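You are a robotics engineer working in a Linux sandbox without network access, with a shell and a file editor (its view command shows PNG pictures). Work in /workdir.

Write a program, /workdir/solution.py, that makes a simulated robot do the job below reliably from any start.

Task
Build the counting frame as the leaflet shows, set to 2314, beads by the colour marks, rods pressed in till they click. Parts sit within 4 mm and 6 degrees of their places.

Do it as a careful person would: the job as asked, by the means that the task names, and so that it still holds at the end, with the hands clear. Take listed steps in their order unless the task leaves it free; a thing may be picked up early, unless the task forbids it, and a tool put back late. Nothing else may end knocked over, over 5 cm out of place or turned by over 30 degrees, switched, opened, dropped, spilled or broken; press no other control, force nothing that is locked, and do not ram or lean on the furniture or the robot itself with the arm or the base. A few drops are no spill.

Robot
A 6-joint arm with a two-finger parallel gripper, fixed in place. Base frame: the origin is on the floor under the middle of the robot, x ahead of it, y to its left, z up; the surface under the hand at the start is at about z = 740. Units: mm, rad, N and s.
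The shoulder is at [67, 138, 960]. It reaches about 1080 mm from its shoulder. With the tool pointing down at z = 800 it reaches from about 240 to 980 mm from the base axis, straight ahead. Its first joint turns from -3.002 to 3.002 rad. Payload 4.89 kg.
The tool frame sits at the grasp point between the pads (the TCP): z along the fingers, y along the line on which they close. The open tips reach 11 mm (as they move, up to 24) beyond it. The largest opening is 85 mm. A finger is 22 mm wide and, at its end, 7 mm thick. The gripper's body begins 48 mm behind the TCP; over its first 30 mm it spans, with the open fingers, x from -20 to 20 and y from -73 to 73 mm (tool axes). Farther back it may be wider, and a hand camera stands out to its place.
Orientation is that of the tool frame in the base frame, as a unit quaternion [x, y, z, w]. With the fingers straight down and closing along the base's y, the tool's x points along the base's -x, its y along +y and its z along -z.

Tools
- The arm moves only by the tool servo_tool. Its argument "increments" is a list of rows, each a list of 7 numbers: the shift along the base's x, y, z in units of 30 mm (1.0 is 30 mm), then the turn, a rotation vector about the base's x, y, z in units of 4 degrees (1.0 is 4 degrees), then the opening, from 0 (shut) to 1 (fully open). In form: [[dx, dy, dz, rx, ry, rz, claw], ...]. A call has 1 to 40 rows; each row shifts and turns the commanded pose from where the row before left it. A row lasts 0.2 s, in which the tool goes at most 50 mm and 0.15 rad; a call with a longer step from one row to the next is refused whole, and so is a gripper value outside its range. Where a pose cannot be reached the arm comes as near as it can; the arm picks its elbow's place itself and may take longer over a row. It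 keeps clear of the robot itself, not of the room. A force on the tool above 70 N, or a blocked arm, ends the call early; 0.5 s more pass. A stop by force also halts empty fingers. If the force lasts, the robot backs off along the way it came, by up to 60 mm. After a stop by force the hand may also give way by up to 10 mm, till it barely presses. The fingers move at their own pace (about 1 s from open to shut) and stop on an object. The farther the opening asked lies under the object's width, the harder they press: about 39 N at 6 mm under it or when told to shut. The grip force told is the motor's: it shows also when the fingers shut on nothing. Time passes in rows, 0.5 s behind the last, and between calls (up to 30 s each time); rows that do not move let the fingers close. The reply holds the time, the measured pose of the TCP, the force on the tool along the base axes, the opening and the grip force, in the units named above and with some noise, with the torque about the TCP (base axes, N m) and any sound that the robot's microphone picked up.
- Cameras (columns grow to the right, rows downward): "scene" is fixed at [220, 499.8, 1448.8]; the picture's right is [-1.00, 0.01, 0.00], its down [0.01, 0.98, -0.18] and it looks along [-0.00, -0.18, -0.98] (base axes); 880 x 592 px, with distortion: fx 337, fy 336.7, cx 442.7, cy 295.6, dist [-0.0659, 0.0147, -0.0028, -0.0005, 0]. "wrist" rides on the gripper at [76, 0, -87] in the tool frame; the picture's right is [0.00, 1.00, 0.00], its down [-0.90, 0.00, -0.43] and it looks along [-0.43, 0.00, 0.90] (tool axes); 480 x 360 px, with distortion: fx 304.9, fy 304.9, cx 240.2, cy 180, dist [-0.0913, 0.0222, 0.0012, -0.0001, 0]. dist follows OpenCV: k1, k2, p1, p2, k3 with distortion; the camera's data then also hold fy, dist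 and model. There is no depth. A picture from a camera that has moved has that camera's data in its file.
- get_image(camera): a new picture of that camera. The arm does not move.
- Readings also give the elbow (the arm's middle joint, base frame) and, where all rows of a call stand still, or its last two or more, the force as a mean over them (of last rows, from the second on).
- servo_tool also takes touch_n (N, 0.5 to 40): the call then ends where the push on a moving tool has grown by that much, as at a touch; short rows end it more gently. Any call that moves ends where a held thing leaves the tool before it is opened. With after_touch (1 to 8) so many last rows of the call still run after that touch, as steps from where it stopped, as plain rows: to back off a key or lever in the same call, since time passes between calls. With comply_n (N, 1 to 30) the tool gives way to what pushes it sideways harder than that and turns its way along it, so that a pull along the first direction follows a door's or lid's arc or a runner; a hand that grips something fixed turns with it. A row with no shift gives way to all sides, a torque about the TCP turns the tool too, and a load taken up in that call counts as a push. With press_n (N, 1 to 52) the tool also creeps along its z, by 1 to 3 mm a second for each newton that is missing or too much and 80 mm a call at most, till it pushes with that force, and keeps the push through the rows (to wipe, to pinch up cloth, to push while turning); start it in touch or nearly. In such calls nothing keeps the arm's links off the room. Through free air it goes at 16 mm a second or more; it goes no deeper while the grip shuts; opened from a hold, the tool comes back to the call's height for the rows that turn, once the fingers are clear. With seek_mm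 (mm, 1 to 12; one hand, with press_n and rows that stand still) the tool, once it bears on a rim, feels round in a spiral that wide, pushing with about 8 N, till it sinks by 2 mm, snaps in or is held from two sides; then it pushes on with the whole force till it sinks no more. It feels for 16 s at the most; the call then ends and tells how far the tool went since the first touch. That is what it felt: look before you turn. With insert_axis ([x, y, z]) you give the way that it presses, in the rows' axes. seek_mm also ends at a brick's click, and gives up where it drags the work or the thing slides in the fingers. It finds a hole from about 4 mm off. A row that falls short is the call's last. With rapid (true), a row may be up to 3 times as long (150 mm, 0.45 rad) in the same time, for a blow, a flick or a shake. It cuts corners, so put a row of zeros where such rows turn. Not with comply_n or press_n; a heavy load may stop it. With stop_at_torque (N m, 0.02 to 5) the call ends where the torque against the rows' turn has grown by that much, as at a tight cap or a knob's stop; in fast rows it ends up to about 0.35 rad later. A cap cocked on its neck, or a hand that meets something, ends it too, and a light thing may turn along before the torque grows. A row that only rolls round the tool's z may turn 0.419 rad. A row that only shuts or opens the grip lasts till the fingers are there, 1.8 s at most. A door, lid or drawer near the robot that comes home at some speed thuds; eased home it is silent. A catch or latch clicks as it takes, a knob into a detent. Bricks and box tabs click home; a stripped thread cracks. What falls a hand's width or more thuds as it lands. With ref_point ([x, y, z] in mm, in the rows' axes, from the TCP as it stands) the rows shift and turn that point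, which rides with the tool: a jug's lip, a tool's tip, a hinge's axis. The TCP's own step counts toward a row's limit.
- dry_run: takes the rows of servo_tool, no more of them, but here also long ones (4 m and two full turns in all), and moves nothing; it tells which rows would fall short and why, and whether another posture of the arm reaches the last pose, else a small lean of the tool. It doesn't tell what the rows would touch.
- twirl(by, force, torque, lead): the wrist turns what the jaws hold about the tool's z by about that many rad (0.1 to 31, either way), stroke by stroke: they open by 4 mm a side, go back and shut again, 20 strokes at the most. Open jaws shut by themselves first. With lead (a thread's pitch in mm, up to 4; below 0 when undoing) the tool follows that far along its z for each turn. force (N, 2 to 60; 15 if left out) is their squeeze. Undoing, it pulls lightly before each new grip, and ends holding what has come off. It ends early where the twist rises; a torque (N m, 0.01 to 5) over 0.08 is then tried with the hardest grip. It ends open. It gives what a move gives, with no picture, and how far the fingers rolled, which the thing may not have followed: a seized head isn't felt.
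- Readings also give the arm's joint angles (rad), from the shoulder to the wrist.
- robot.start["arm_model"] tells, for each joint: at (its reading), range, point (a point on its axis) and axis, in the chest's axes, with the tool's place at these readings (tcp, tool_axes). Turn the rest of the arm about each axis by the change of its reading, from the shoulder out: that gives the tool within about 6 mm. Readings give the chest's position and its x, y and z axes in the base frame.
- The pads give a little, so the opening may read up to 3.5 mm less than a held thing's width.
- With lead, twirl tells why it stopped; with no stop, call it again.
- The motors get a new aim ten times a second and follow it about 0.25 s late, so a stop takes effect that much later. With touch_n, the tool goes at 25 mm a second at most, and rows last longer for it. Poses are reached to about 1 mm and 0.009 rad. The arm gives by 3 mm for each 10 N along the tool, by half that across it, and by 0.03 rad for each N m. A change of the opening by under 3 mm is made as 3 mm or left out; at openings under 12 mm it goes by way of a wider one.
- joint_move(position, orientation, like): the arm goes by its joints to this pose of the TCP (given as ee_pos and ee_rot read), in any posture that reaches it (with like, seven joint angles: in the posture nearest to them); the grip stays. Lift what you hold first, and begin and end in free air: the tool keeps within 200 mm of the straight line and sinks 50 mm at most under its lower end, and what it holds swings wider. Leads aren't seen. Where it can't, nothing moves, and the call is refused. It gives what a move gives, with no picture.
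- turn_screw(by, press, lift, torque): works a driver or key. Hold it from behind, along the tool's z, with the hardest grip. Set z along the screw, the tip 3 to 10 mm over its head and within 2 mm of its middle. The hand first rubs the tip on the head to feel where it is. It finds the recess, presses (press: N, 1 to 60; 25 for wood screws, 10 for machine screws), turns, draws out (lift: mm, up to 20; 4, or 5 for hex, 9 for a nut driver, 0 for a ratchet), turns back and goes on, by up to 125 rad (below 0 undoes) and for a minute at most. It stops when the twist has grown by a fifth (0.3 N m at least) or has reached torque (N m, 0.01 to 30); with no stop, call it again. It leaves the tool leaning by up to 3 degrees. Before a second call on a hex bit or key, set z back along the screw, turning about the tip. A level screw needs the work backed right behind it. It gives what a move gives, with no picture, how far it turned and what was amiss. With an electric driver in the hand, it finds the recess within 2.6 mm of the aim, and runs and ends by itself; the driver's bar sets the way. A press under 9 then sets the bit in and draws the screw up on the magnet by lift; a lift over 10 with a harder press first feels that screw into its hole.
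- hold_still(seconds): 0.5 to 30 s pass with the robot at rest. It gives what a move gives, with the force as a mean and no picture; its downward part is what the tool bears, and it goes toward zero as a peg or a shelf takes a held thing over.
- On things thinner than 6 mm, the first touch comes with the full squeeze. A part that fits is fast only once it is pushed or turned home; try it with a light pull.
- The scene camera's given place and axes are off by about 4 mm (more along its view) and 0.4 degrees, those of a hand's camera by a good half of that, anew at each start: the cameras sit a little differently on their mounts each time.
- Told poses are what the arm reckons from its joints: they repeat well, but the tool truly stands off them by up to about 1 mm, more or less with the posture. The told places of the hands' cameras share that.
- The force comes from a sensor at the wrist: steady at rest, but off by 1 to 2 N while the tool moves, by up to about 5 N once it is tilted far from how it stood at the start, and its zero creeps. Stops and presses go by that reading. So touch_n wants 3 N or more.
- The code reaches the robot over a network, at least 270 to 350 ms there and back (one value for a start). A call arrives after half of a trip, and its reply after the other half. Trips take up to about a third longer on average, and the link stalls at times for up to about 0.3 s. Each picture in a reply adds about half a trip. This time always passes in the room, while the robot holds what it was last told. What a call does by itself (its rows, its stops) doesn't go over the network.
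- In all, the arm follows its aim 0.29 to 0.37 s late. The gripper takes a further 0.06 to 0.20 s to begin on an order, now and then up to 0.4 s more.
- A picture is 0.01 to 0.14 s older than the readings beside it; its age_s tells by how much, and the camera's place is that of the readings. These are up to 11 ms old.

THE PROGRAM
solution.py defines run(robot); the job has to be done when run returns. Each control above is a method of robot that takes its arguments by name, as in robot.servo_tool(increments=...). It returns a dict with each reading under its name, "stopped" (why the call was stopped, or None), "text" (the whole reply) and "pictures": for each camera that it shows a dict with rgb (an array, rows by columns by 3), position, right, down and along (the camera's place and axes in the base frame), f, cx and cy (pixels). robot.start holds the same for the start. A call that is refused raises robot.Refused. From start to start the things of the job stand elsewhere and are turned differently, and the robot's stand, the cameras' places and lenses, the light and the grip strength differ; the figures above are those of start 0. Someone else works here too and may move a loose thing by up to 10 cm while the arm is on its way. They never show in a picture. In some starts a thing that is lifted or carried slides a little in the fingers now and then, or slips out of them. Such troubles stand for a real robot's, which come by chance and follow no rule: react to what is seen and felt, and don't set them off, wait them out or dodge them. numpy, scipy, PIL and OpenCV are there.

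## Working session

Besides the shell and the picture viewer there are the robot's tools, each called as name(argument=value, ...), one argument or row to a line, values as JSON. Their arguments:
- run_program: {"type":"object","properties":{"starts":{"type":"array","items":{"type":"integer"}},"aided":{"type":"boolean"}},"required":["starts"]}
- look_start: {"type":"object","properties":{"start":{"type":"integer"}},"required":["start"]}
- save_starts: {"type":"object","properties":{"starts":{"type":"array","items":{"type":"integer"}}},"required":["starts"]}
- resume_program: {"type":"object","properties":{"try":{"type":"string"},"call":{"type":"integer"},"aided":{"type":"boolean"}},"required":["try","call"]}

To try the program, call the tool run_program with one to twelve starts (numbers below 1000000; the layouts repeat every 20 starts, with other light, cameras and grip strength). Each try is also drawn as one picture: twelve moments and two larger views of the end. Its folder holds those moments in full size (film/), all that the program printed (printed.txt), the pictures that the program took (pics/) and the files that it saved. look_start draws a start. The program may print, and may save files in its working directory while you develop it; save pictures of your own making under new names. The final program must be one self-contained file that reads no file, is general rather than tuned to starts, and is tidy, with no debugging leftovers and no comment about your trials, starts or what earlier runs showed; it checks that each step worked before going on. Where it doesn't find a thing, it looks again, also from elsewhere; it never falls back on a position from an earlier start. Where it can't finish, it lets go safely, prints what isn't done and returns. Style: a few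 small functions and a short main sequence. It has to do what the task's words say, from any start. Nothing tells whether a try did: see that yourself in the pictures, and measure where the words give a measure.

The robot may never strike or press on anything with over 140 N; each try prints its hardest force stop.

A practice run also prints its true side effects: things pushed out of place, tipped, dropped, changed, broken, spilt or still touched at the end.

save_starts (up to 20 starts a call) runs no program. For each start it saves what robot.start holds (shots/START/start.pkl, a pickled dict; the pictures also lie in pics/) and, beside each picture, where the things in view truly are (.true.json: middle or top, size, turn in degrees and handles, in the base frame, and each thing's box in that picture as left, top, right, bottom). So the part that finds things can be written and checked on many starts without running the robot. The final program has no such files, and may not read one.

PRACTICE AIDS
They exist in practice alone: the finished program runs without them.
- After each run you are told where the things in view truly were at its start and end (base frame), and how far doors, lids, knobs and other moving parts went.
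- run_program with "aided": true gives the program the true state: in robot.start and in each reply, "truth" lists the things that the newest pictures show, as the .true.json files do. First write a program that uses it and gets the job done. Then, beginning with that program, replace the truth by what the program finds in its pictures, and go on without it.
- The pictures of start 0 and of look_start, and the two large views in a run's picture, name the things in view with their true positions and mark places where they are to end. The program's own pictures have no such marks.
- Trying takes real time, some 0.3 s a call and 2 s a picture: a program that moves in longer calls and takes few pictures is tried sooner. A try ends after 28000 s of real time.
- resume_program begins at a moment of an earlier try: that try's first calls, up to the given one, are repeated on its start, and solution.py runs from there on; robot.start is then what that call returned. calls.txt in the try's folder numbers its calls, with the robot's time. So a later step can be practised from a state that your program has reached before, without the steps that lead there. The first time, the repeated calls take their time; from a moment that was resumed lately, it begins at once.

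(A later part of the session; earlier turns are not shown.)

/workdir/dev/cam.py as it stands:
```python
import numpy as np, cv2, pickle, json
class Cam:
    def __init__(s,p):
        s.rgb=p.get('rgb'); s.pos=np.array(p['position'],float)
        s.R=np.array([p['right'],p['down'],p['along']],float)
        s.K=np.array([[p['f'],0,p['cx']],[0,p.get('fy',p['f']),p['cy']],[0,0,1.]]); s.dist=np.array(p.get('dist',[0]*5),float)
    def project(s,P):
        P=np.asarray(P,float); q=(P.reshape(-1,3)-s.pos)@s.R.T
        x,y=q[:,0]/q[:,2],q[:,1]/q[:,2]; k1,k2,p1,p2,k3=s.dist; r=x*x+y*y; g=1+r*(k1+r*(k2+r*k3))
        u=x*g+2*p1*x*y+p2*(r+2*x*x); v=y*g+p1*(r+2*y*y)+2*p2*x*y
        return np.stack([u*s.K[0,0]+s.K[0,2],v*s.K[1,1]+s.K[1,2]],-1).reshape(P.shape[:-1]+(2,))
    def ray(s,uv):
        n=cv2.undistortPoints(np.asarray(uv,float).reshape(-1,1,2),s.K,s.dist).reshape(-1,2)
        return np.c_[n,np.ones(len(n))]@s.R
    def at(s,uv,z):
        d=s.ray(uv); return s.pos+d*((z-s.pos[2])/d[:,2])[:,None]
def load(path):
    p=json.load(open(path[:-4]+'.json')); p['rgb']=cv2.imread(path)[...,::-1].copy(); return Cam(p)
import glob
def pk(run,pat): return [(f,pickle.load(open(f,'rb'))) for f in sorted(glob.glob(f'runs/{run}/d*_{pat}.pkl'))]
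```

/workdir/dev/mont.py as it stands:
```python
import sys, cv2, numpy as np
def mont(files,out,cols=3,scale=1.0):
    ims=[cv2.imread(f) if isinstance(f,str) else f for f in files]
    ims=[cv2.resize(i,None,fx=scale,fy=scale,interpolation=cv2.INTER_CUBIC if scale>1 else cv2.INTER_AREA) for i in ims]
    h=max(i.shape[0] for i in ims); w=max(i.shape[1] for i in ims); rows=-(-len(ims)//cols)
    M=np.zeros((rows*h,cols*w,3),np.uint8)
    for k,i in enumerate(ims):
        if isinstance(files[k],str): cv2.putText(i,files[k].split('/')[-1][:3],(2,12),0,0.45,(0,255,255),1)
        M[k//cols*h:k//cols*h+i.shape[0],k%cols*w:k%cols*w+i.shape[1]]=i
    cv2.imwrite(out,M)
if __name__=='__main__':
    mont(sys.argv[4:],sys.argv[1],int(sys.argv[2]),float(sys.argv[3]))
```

View /workdir/dev/a.png

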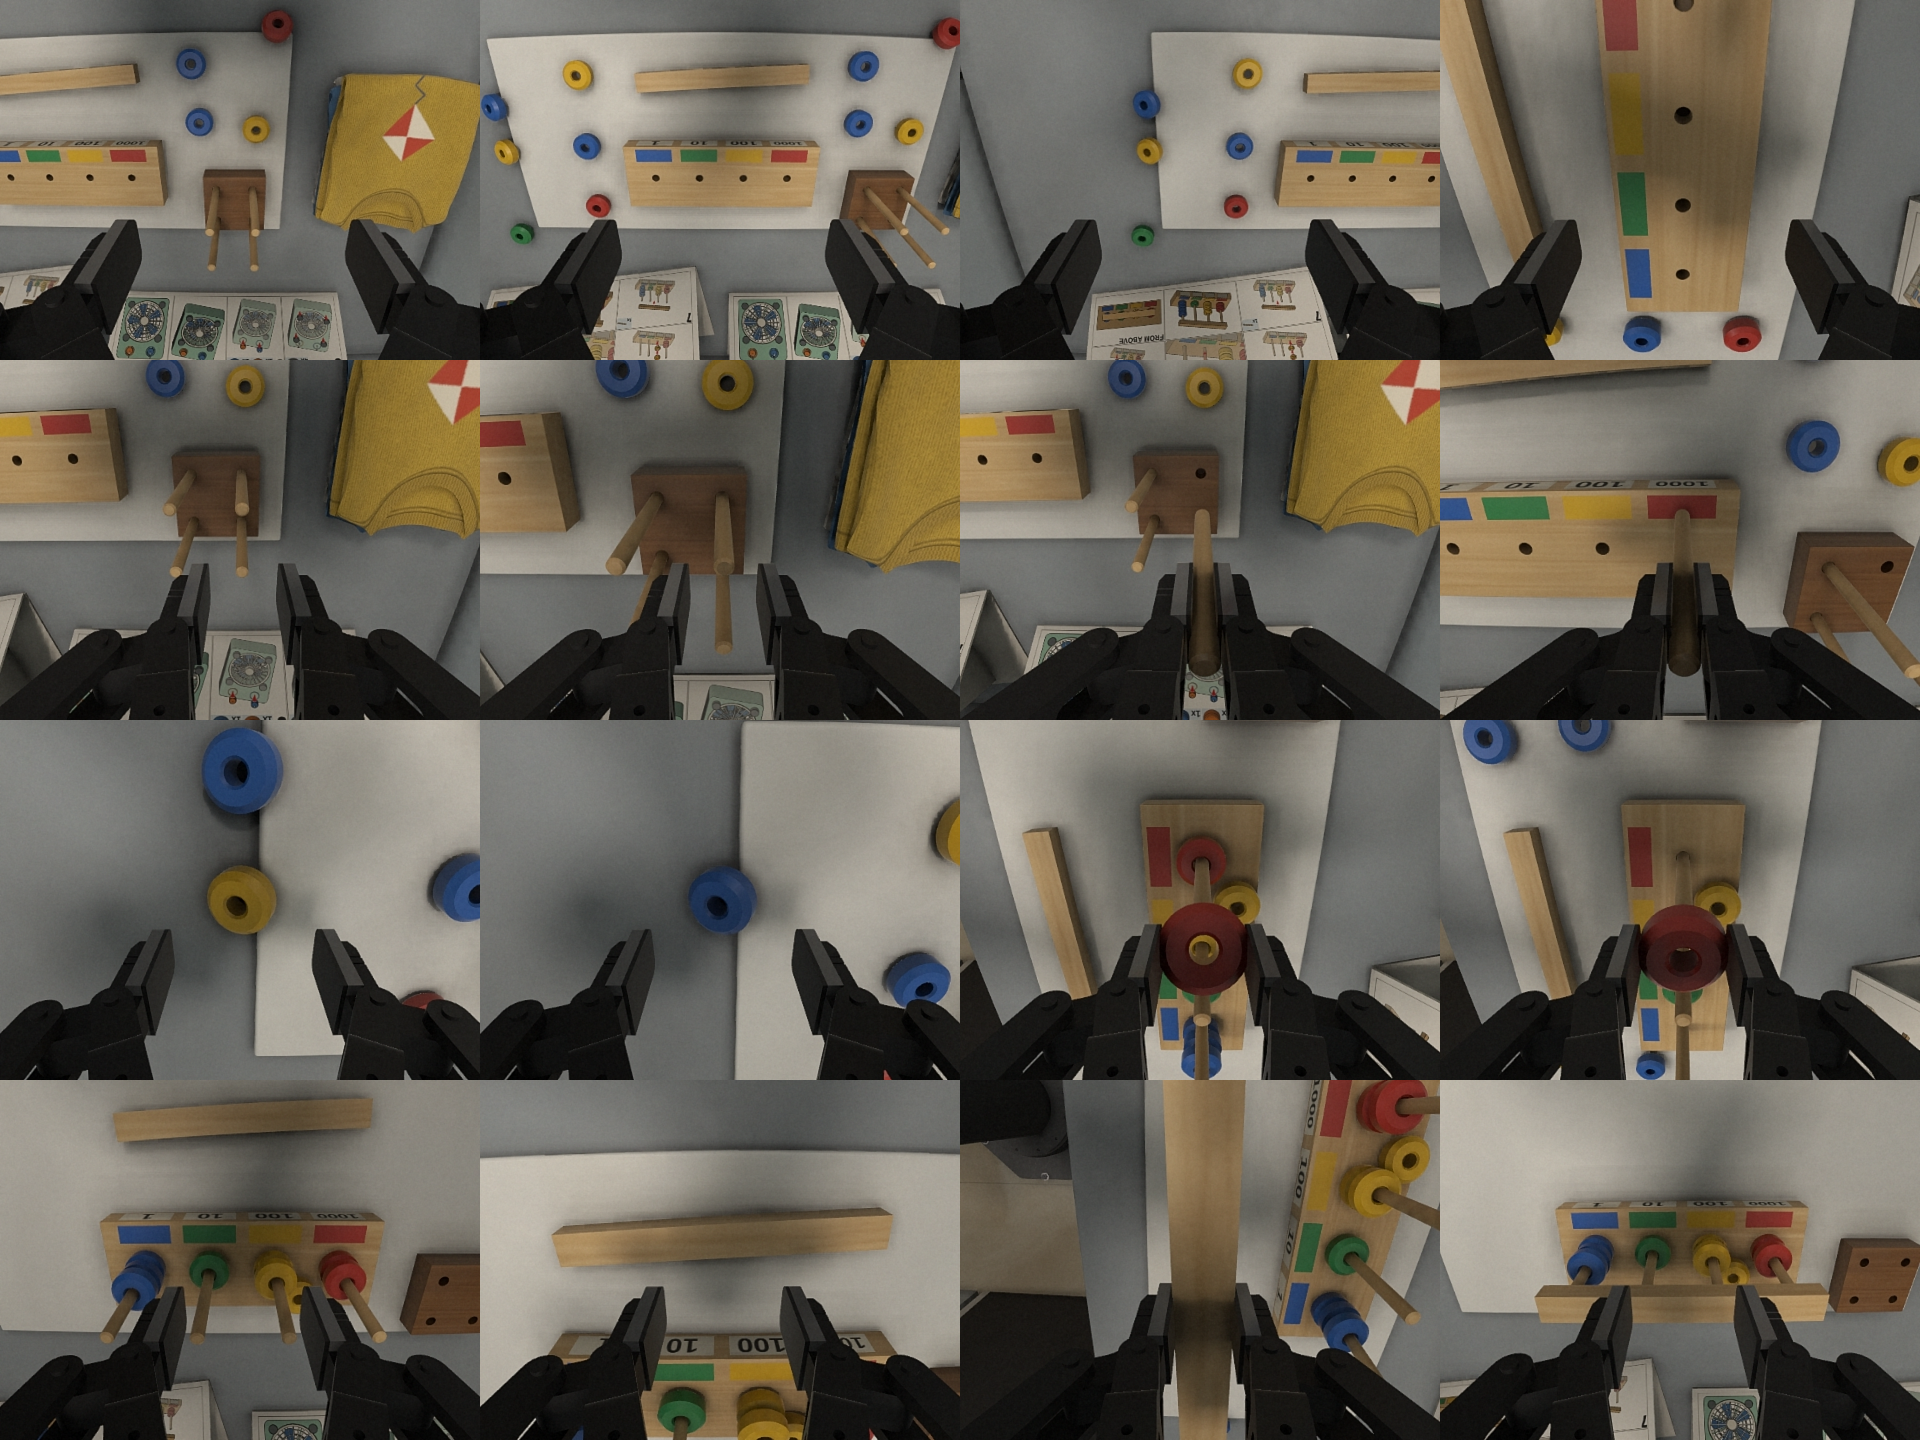

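```bash
cd /workdir; python3 - <<'EOF'
import sys; sys.path.insert(0,'dev')
from cam import *
from mont import mont
def g(r,p,i,x,y,w=60,gam=.6):
    im=pk('007_start%d'%r,p)[i][1]['pictures']['wrist']['rgb'][y-w:y+w,x-w:x+w,::-1]
    return cv2.resize((255*(im/255.)**gam).astype(np.uint8),(400,400),interpolation=cv2.INTER_CUBIC)
mont([g(17,'beadlook',1,240,180),g(0,'beadlook',3,240,180),g(17,'beadlift',3,240,230),g(15,'beadlift',2,240,230),g(0,'beadlift',0,240,230),g(10,'beadlift',1,240,230),g(17,'rodlook',0,243,190),g(15,'rodgrip',3,240,300),g(15,'rodmark',1,240,160,30),g(0,'rodmark',0,240,160,30),g(10,'rodhole',2,240,160,30),g(9,'rodhole',2,240,160,30)],'dev/a.png',4,1.0)
EOF
```

```text
(no output)
```

View /workdir/dev/a.png

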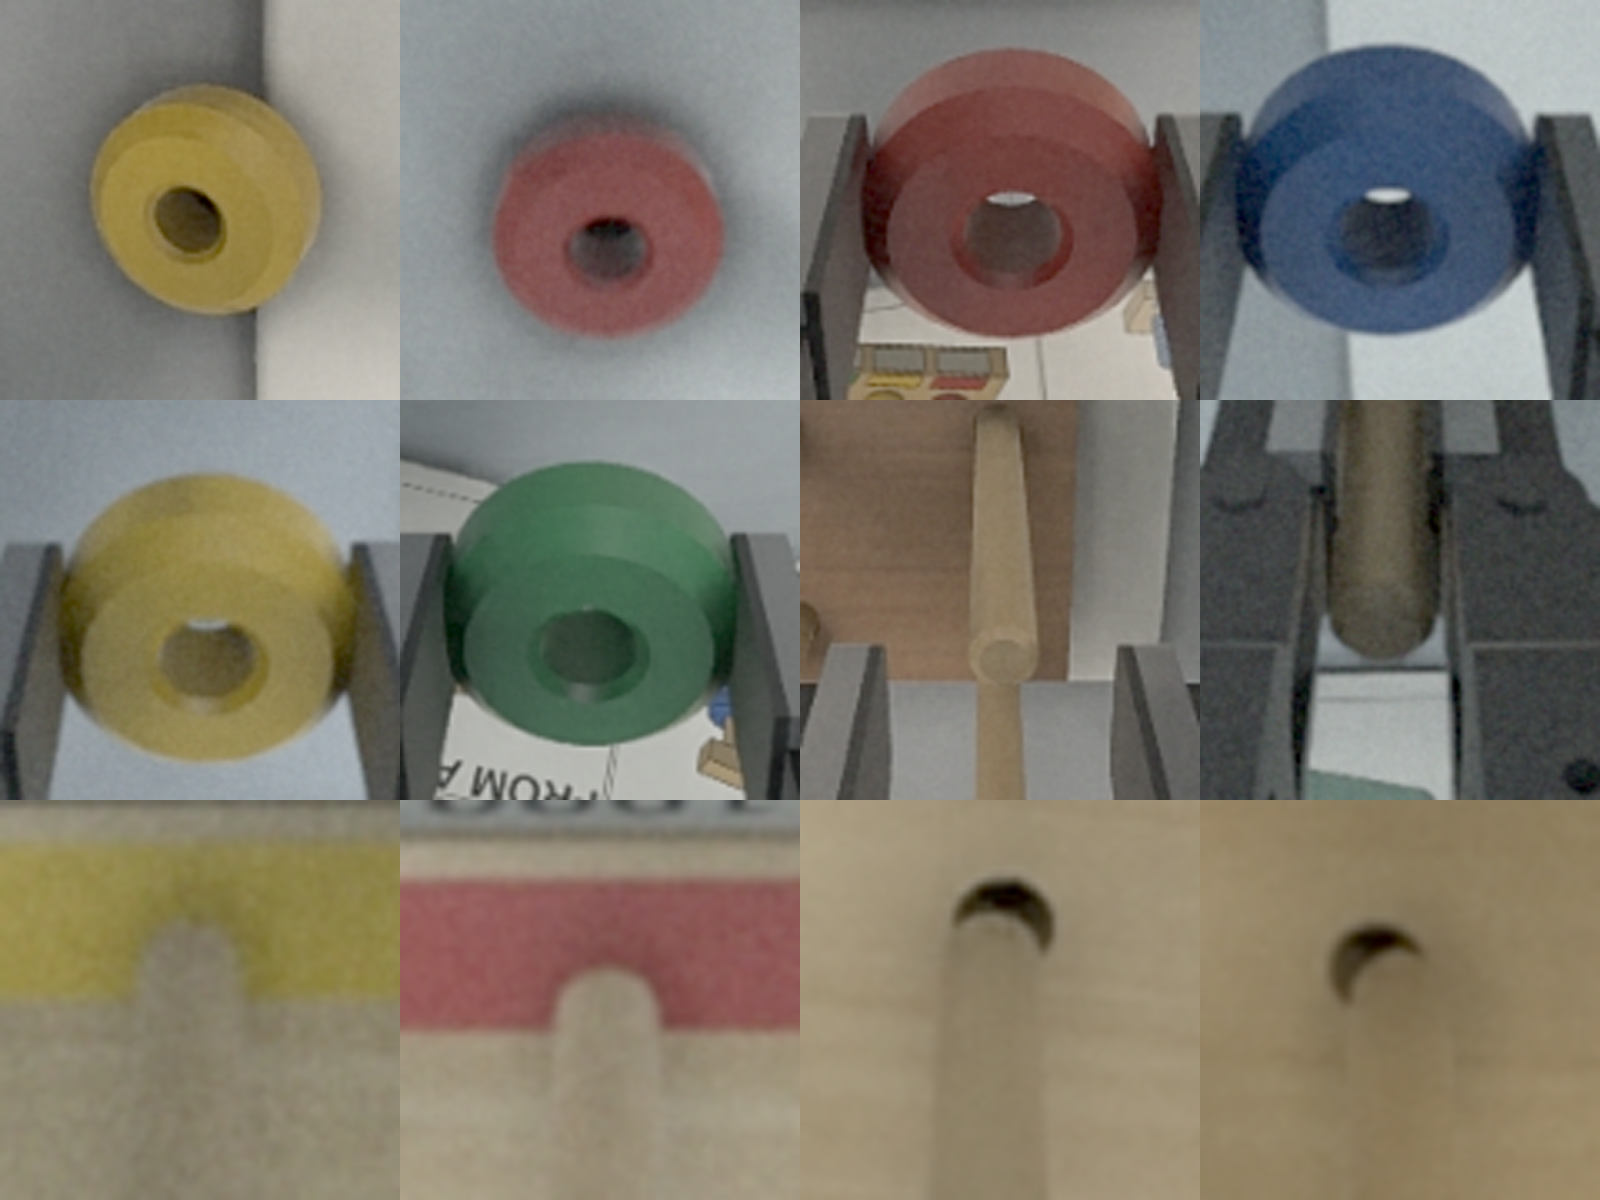

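```bash
cd /workdir; cat > dev/col.py <<'EOF'
import sys; sys.path.insert(0,'dev')
from cam import *
np.set_printoptions(precision=2,suppress=True,linewidth=220)
u=np.array([1,-1,0])/2**.5; v=np.array([1,1,0])/2**.5
def white(rgb):
    p=cv2.blur(rgb,(5,5)).reshape(-1,3)[::7].astype(float)+1
    ok=(p.max(1)<1.35*p.min(1))&(p.max(1)<250)&(p.min(1)>50); p=p[ok]; p=p[p.sum(1)>np.percentile(p.sum(1),75)]
    w=np.median(p,0); return w
for s in (0,6,9,10,15,17):
    D=pk(f'007_start{s}','survey')
    print(s,[ (white(o['pictures']['wrist']['rgb'])/white(o['pictures']['wrist']['rgb'])[1])[[0,2]].round(2).tolist() for f,o in D+pk(f'007_start{s}','cal')[:2]+pk(f'007_start{s}','beadlook')[:2]])
    o=D[1][1]; c=Cam(o['pictures']['wrist']); w=white(c.rgb); im=cv2.blur(c.rgb,(3,3))/w
    B=np.array([t for t in o['truth'] if t['name']=='top bar'][0]['centre'])*[1,1,0]+135.3*v
    def at(a,b,z):
        x,y=c.project(B+a*u+b*v+[0,0,z]).round().astype(int); p=im[y,x]; h=cv2.cvtColor(p[None,None].astype(np.float32),cv2.COLOR_RGB2HSV)[0,0]; return '%3d %.2f %.2f'%tuple(h)
    print('   ',int(w[1]),*[n+' '+at(*p)+' |' for n,p in dict(wood=(0,25,780),R=(-93,-34,780),Y=(-31,-34,780),G=(31,-34,780),B=(93,-34,780),holder=(-230,20,778),table=(100,110,740),hole=(31,0,780),yb=(190+11,-140,766),bb=(195+11,-40,766),rb=(195+11,60,766)).items()])
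EOF
python3 dev/col.py
```

```text
0 [[0.95, 1.01], [0.96, 1.01], [0.95, 1.01], [0.96, 1.01], [0.96, 1.01], [0.95, 1.01], [0.95, 1.01]]
    207 wood  35 0.37 0.94 | R   2 0.59 0.86 | Y  44 0.70 0.95 | G 138 0.47 0.60 | B 220 0.61 0.78 | holder  26 0.50 0.54 | table 132 0.01 0.97 | hole  36 0.45 0.44 | yb  44 0.73 0.91 | bb 219 0.66 0.80 | rb   2 0.62 0.78 |
6 [[1.04, 0.88], [1.04, 0.89], [1.04, 0.88], [1.04, 0.88], [1.03, 0.89], [1.03, 0.89], [1.04, 0.89]]
    180 wood  36 0.38 0.95 | R   4 0.63 0.84 | Y  45 0.71 0.92 | G 134 0.46 0.56 | B 219 0.61 0.79 | holder  28 0.54 0.51 | table 195 0.03 0.70 | hole  35 0.40 0.68 | yb  43 0.56 0.98 | bb 222 0.27 0.89 | rb 359 0.12 0.98 |
9 [[1.03, 0.88], [1.03, 0.88], [1.03, 0.88], [1.03, 0.88], [1.03, 0.88], [1.03, 0.89], [1.03, 0.88]]
    195 wood  37 0.38 0.89 | R   2 0.62 0.83 | Y  44 0.71 0.88 | G 137 0.46 0.54 | B 220 0.62 0.81 | holder  25 0.53 0.50 | table 220 0.02 0.84 | hole  36 0.69 0.26 | yb  44 0.69 1.02 | bb 219 0.63 0.82 | rb   4 0.57 0.82 |
10 [[0.98, 0.96], [0.97, 0.97], [0.98, 0.96], [0.98, 0.96], [0.98, 0.97], [0.98, 0.98], [0.98, 0.97]]
    190 wood  35 0.37 0.95 | R   2 0.61 0.85 | Y  44 0.70 0.94 | G 137 0.49 0.58 | B 219 0.63 0.79 | holder  25 0.53 0.52 | table 201 0.02 0.84 | hole  37 0.51 0.39 | yb  45 0.73 0.98 | bb 219 0.65 0.83 | rb   2 0.62 0.80 |
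15 [[0.95, 0.99], [0.95, 0.99], [0.94, 0.99], [0.95, 1.0], [0.94, 1.0], [0.93, 1.0], [0.94, 1.0]]
    169 wood  36 0.37 0.91 | R   1 0.63 0.82 | Y  44 0.70 0.92 | G 139 0.48 0.53 | B 219 0.66 0.76 | holder  26 0.53 0.49 | table 199 0.04 0.74 | hole  37 0.37 0.68 | yb  44 0.72 1.04 | bb 219 0.66 0.84 | rb   2 0.62 0.81 |
17 [[1.04, 0.93], [1.04, 0.93], [1.04, 0.93], [1.04, 0.93], [1.04, 0.94], [1.02, 0.92], [1.02, 0.93]]
    180 wood  37 0.37 0.86 | R   4 0.62 0.79 | Y  44 0.69 0.82 | G 133 0.44 0.53 | B 219 0.63 0.82 | holder  27 0.54 0.50 | table 206 0.04 0.66 | hole  35 0.40 0.56 | yb  44 0.60 0.97 | bb 219 0.57 0.78 | rb   3 0.36 0.82 |
```

```bash
cd /workdir; mkdir -p src; cat > src/a_head.py <<'EOF'
"""Build the counting frame: four rods, the beads for 2314, then the top bar.

Every part is measured by fitting its outline to the wrist camera's picture: where it lies, and
again in the fingers before it is fitted. Poses are 4 x 4 matrices; units are mm, degrees and N.
"""
import itertools

import cv2
import numpy as np
from scipy.spatial.transform import Rotation

BEADS = {"red": 2, "yellow": 3, "green": 1, "blue": 4}      # thousands, hundreds, tens, ones
HOLES = {"red": -93.0, "yellow": -31.0, "green": 31.0, "blue": 93.0}    # along the base
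TABLE_Z, BOARD_HEIGHT, BASE_HEIGHT, HOLDER_HEIGHT = 740.0, 8.0, 32.0, 30.0
MARK_Y = -34.0
ROD_LENGTH, HOLE_DEPTH, BAR_HOLE_DEPTH, BEAD_HEIGHT = 130.0, 20.0, 11.0, 18.0
ROD_TOP = ROD_LENGTH - HOLE_DEPTH                           # above the base's top
UP = np.array([0.0, 0.0, 1.0])

# Shades of each material as log(red / green), log(green / blue) under white light.
SHADES = {
    "grey": [(0.0, 0.0)],
    "wood": [(0.16, 0.30), (0.20, 0.44)],
    "brown": [(0.37, 0.40)],
    "red": [(0.92, 0.05), (0.45, 0.02)],
    "yellow": [(0.20, 1.10), (0.17, 0.74)],
    "green": [(-0.65, 0.17), (-0.33, 0.08)],
    "blue": [(-0.38, -0.62), (-0.20, -0.33)],
}


class GiveUp(Exception):
    """A step could not be done."""


# ---------------------------------------------------------------- poses and shapes

def unit(vector):
    return vector / np.maximum(np.linalg.norm(vector, axis=-1, keepdims=True), 1e-9)


def pose(position=(0, 0, 0), turn=(0, 0, 0)):
    """A pose from a position and a rotation vector."""
    result = np.eye(4)
    result[:3, :3] = Rotation.from_rotvec(turn, degrees=True).as_matrix()
    result[:3, 3] = position
    return result


def placed(at, position):
    """The same orientation at another position."""
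    result = at.copy()
    result[:3, 3] = position
    return result


def raised(at, height):
    return pose(UP * height) @ at


def transform(at, points):
    return np.asarray(points, float) @ at[:3, :3].T + at[:3, 3]


def heading(vector):
    return np.degrees(np.arctan2(vector[1], vector[0]))


def angle(a, b):
    return np.degrees(np.arccos(np.clip(unit(a) @ unit(b), -1, 1)))


def along(position, axis):
    """A pose whose z is the given axis and whose y is level."""
    return pose(position, UP * heading(axis)) @ pose(turn=(0, angle(axis, UP), 0))


def box(x, y, z):
    return np.array(list(itertools.product(x, y, z)), float)


def rings(*radius_and_height):
    turn = np.linspace(0, 2 * np.pi, 48, endpoint=False)
    return np.array([(r * np.cos(t), r * np.sin(t), z) for r, z in radius_and_height for t in turn])


# A shape is a list of convex point sets, each with the name of what shows inside its outline.
MARKS = [(box((x - 25, x + 25), (MARK_Y - 9, MARK_Y + 9), (0,)), c) for c, x in HOLES.items()]
BASE = MARKS + [(rings((5.3, 0)) + (x, 0, 0), "hole") for x in HOLES.values()]
HOLDER = [(box((-45, 45), (-45, 45), (-HOLDER_HEIGHT, 0)), "brown")]
ROD = [(rings((3.8, -65), (5, -63.8), (5, 63.8), (3.8, 65)), "wood")]
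BAR = [(box((-112, 112), (-12, 12), (-9, 9)), "wood")]
BEAD = {c: [(rings((15, -9), (19, -5), (19, 5), (15, 9)), c), (rings((6, 7.5)), "bore")] for c in BEADS}
EOF
cat > src/b_view.py <<'EOF'


# ---------------------------------------------------------------- pictures

def white_of(rgb):
    """The colour of the brightest nearly neutral things in a picture."""
    pixels = cv2.blur(rgb, (5, 5)).reshape(-1, 3)[::7] + 1.0
    neutral = pixels[(pixels.max(1) < 1.35 * pixels.min(1)) & (pixels.max(1) < 250)]
    pixels = neutral if len(neutral) > 100 else pixels
    return np.median(pixels[pixels.sum(1) >= np.percentile(pixels.sum(1), 75)], axis=0)


def sample(image, pixels):
    flat = np.clip(pixels, -9, 9999).astype(np.float32).reshape(pixels.shape[0], -1, 2)
    values = cv2.remap(image, flat, None, cv2.INTER_LINEAR, borderMode=cv2.BORDER_CONSTANT)
    return values.reshape(pixels.shape[:-1] + image.shape[2:])


class View:
    """A picture, its camera, and how much each pixel looks like each material."""

    def __init__(self, picture, cast=None, mount=np.eye(4)):
        axes = np.array([picture["right"], picture["down"], picture["along"]]).T
        self.told = pose(picture["position"], Rotation.from_matrix(axes).as_rotvec(degrees=True))
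        self.camera = self.told @ mount
        self.focal = np.array([picture["f"], picture.get("fy", picture["f"])])
        self.centre = np.array([picture["cx"], picture["cy"]])
        self.dist = np.array(picture.get("dist", np.zeros(5)), float)
        white = white_of(picture["rgb"])
        self.cast = white / white[1] if cast is None else cast
        rgb = (picture["rgb"] / (self.cast * white[1])).astype(np.float32)
        self.rgb = cv2.GaussianBlur(rgb, (0, 0), 0.7)
        log = np.log(cv2.GaussianBlur(rgb, (0, 0), 1.0) + 0.015)
        a, b = log[..., 0] - log[..., 1], log[..., 1] - log[..., 2]
        far = {name: np.min([np.hypot(a - p, b - q) for p, q in shades], axis=0)
               for name, shades in SHADES.items()}
        weight = {name: np.exp(-d / 0.04) for name, d in far.items()}
        total = sum(weight.values()) + 1e-30
        self.like = {name: w / total for name, w in weight.items()}
        self.like["hole"] = -1.5 * log.mean(2)
        self.like["bore"] = -1.2 * np.log(np.ptp(self.rgb, axis=2) + 0.03)
        self.clear = np.zeros(a.shape, np.float32)
        self.clear[3:-3, 3:-3] = 1

    def plane(self, points):
        local = (points - self.camera[:3, 3]) @ self.camera[:3, :3]
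        return np.clip(local[..., :2] / np.maximum(local[..., 2:], 1.0), -3, 3)

    def project(self, points):
        x, y = np.moveaxis(self.plane(points), -1, 0)
        k1, k2, p1, p2, k3 = self.dist
        r = np.minimum(x * x + y * y, 3.0)
        gain = 1 + r * (k1 + r * (k2 + r * k3))
        return np.stack([x * gain + 2 * p1 * x * y + p2 * (r + 2 * x * x),
                         y * gain + 2 * p2 * x * y + p1 * (r + 2 * y * y)], -1) * self.focal + self.centre

    def hide(self, points):
        """Leave out the part of the picture that a convex thing covers."""
        outline = cv2.convexHull(self.project(points).astype(np.int32))
        cv2.fillConvexPoly(self.clear, outline, 0)

    def edges(self, name, pixels, normals, reach):
        """Along each normal: how far out the material ends, and whether such an edge shows."""
        steps = np.arange(-reach - 2.5, reach + 2.6, 0.5)
        line = pixels[:, None] + steps[:, None] * normals[:, None]
        side = normals[:, None, ::-1] * (1, -1)
        rgb, like = (sum(sample(image, line + s * side) for s in (-1, 0, 1)) / 3
                     for image in (self.rgb, self.like[name]))
        change = rgb[:, 2:] - rgb[:, :-2]
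        slope = np.linalg.norm(change - 0.6 * change.mean(2, keepdims=True), axis=2)
        drop = np.clip(like[:, :-10] - like[:, 10:], 0, 1)
        score = slope[:, 4:-4] * drop * np.exp(-0.5 * (steps[5:-5] / reach) ** 2)
        rows, best = np.arange(len(pixels)), score.argmax(1)
        window = best[:, None] + 4 + np.arange(-3, 4)
        peak = slope[rows[:, None], window]
        peak = np.maximum(peak - 0.6 * peak.max(1, keepdims=True), 0) + 1e-9
        offset = (steps[1:-1][window] * peak).sum(1) / peak.sum(1)
        return offset, drop[rows, best] > 0.3


def match(view, shape, at, reach):
    """Pair points of a shape's outline with edges in the picture.

    Gives the points (shape's axes), the edges' pixels, their normals, and which were found."""
    parts = []
    for points, name in shape:
        world = transform(at, points)
        ring = cv2.convexHull(view.plane(world).astype(np.float32), returnPoints=False).ravel()
        ring = np.append(ring, ring[0])
        run = np.append(0, np.cumsum(np.linalg.norm(np.diff(view.plane(world[ring]), axis=0), axis=1)))
        marks = np.linspace(0, run[-1], int(np.clip(run[-1] * view.focal[0] / 2, 16, 400)), endpoint=False)
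        own, ahead = (np.stack([np.interp(marks + d, run, c) for c in points[ring].T], 1)
                      for d in (run[-1] * 1e-3, run[-1] * 1.1e-3))
        pixels = view.project(transform(at, own))
        normals = unit(view.project(transform(at, ahead)) - pixels)[:, ::-1] * (1, -1)
        offset, found = view.edges(name, pixels, normals, reach)
        seen = sample(view.clear, pixels) > 0.9
        parts.append([p[seen] for p in (own, pixels + offset[:, None] * normals, normals, found)])
    return [np.concatenate(p) for p in zip(*parts)]


def misses(view, at, points, pixels, normals):
    return ((view.project(transform(at, points)) - pixels) * normals).sum(1)


def solve(residuals, start, spread, scale):
    """Robust least squares, with each unknown expected within its spread of zero."""
    x, prior = np.array(start, float), 1 / np.square(np.maximum(spread, 1e-4))
    for _ in range(4):
        r = residuals(x)
        slopes = np.array([(residuals(x + 1e-3 * e) - r) / 1e-3 for e in np.eye(len(x))])
        weighted = slopes / (1 + (r / scale) ** 2) ** 2
        x -= np.linalg.solve(weighted @ slopes.T + np.diag(prior), weighted @ r + prior * x)
    return x


def fit(view, shape, guess, spread, reach=8.0):
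    """Move a shape onto its edges. Gives its pose and the share of its outline that agrees.

    spread: how far it may lie from the guess, along and about the guess's own axes."""
    x = np.zeros(6)
    for r in (reach, reach, max(reach / 2, 3), 3, 2, 2):
        *pairs, found = match(view, shape, guess @ pose(x[:3], x[3:]), r)
        if found.sum() < 10:
            return guess, 0.0
        pairs = [p[found] for p in pairs]
        x = solve(lambda d: misses(view, guess @ pose(d[:3], d[3:]), *pairs), x, spread, r * 0.7)
    at = guess @ pose(x[:3], x[3:])
    return at, (np.abs(misses(view, at, *pairs)) < 1.2).sum() / len(found)


def calibrate(views, frame):
    """Find how the wrist camera truly sits on its mount, from views of the resting base."""
    matches = []
    for view in views:
        at, share = fit(view, BASE, frame, (5, 5, 5, 1, 1, 1), 10)
        *pairs, found = match(view, BASE, at, 2)
        if share > 0.5:
            matches.append((view, [p[found] for p in pairs]))
    if len(matches) < 3:
        return None

    def residuals(x):
        for view, _ in matches:
            view.camera = view.told @ pose(x[:3], x[3:6])
        return np.concatenate([misses(v, frame @ pose(x[6:9], x[9:]), *pairs) for v, pairs in matches])

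    x = np.zeros(12)
    for scale in (20, 5, 2):
        x = solve(residuals, x, (0.5, 0.5, 0.5, 0.1, 0.1, 0.1, 20, 20, 20, 0, 0, 5), scale)
    return pose(x[:3], x[3:6]), frame @ pose(x[6:9], x[9:]), np.median(np.abs(residuals(x)))
EOF
cat > dev/t.py <<'EOF'
import sys,glob,pickle; sys.path.insert(0,'dev')
for f in sorted(glob.glob('src/*.py')): exec(compile(open(f).read(),f,'exec'))
from mont import mont
np.set_printoptions(precision=2,suppress=True,linewidth=220)
def pk(run,pat): return [pickle.load(open(f,'rb')) for f in sorted(glob.glob(f'runs/{run}/d*_{pat}.pkl'))]
def tool(o): return pose(o['ee_pos'],Rotation.from_quat(o['ee_rot']).as_rotvec(degrees=True))
def rv(T): return Rotation.from_matrix(T[:3,:3]).as_rotvec(degrees=True)
def truth(o,n): return [t for t in o['truth'] if t['name']==n]
def draw(view,items,crop=None,size=400,gam=.7):
    im=(255*np.clip(view.rgb/1.2,0,1)**gam).astype(np.uint8)[...,::-1].copy(); im[view.clear<.5]//=2
    x0,y0,k=0,0,1
    if crop is not None:
        cx,cy,w=crop; x0,y0=int(cx-w),int(cy-w); k=size/(2*w); im=cv2.warpAffine(im,np.array([[k,0,-x0*k],[0,k,-y0*k]]),(size,size),flags=cv2.INTER_CUBIC)
    for shape,at in items:
        p,px,n,f=match(view,shape,at,2)
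        for q,e,ok in zip(view.project(transform(at,p)),px,f):
            cv2.circle(im,tuple(((q-(x0,y0))*k).round().astype(int).tolist()),1 if k>1 else 0,(255,255,0) if ok and np.linalg.norm(q-e)<1.2 else (255,0,255),-1)
    return im
def cal(run):
    D=pk(run,'cal'); B=(truth(D[0],'counting frame base') or truth(D[1],'counting frame base'))[0]['centre']
    V=[View(o['pictures']['wrist']) for o in D]
    return (*calibrate(V,pose([B[0],B[1],780],[0,0,-45])),V,D,B)
EOF
cat > dev/t1.py <<'EOF'
exec(open('dev/t.py').read())
import time
for s in (0,6,9,10,15,17):
    t=time.time(); m,fr,res,V,D,B=cal(f'007_start{s}')
    print(s,'mount',m[:3,3],rv(m),'in tool',(np.linalg.inv(tool(D[0]))@V[0].camera)[:3,3],'frame',fr[:3,3]-[B[0],B[1],780],rv(fr)[2].round(2),'res',res.round(2),round(time.time()-t,1))
    print('    ',*[ (lambda a,sh:(a[:3,3]-fr[:3,3],round(sh,2)))(*fit(v,BASE,fr,(5,5,5,0,0,2),3)) for v in V])
EOF
python3 dev/t1.py | sed 's/array//g; s/np.float64//g'
```

```text
0 mount [-0.6  -0.31 -1.45] [0.17 0.1  0.15] in tool [ 75.8   -1.37 -88.38] frame [0.75 0.47 0.21] -45.04 res 0.17 0.6
     (([ 0.22, -0.07, -0.22]), (0.99)) (([-0.11,  0.1 ,  0.01]), (0.99)) (([ 0.04, -0.12, -0.12]), (0.98)) (([ 0.04, -0.03, -0.1 ]), (0.99)) (([-0.04,  0.03,  0.19]), (0.98))
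6 mount [ 1.54  2.36 -5.67] [-0.25 -0.15 -0.02] in tool [ 76.07   2.84 -93.19] frame [-0.66  1.35  1.24] -44.89 res 0.23 0.6
     (([ 0.09,  0.13, -0.39]), (0.99)) (([-0.03,  0.07, -0.11]), (0.99)) (([ 0.11, -0.14,  0.08]), (0.99)) (([ 0.07,  0.02, -0.11]), (0.99)) (([-0.22, -0.01, -0.19]), (0.98))
9 mount [ 0.04 -0.16 -6.28] [-0.02  0.12 -0.05] in tool [ 80.06  -0.08 -92.84] frame [-1.35  0.05  0.15] -45.08 res 0.19 0.5
     (([0.01, 0.07, 0.15]), (0.98)) (([-0.08, -0.03,  0.07]), (0.99)) (([ 0.23, -0.21, -0.39]), (0.99)) (([-0.08,  0.18, -0.  ]), (0.99)) (([-0.04, -0.17, -0.27]), (0.99))
10 mount [ 1.17  0.67 -2.21] [ 0.02  0.1  -0.08] in tool [ 77.34   0.43 -89.79] frame [-0.06 -1.99  0.4 ] -44.98 res 0.13 0.5
     (([0.  , 0.07, 0.32]), (0.99)) (([ 0.05, -0.08, -0.01]), (0.99)) (([-0.  ,  0.02, -0.18]), (1.0)) (([-0.11,  0.07, -0.09]), (0.99)) (([ 0.02, -0.08,  0.04]), (0.99))
15 mount [ 1.78  2.57 -0.63] [-0.19  0.    0.06] in tool [ 73.19   0.59 -88.61] frame [0.88 0.13 0.56] -45.25 res 0.17 0.6
     (([ 0.19, -0.01, -0.13]), (0.99)) (([-0.04,  0.01,  0.12]), (0.99)) (([-0.04, -0.04, -0.02]), (0.99)) (([ 0.04, -0.06, -0.19]), (1.0)) (([-0.17,  0.09, -0.24]), (0.99))
17 mount [-0.78  2.62 -2.91] [-0.15 -0.11  0.01] in tool [ 76.06  -1.38 -91.24] frame [-1.12 -0.88  1.3 ] -44.91 res 0.12 0.6
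     (([ 0.03, -0.03,  0.02]), (1.0)) (([ 0.04,  0.01, -0.17]), (0.99)) (([ 0.07, -0.02, -0.01]), (1.0)) (([0.1 , 0.04, 0.48]), (1.0)) (([-0.1 , -0.04, -0.19]), (0.99))
```

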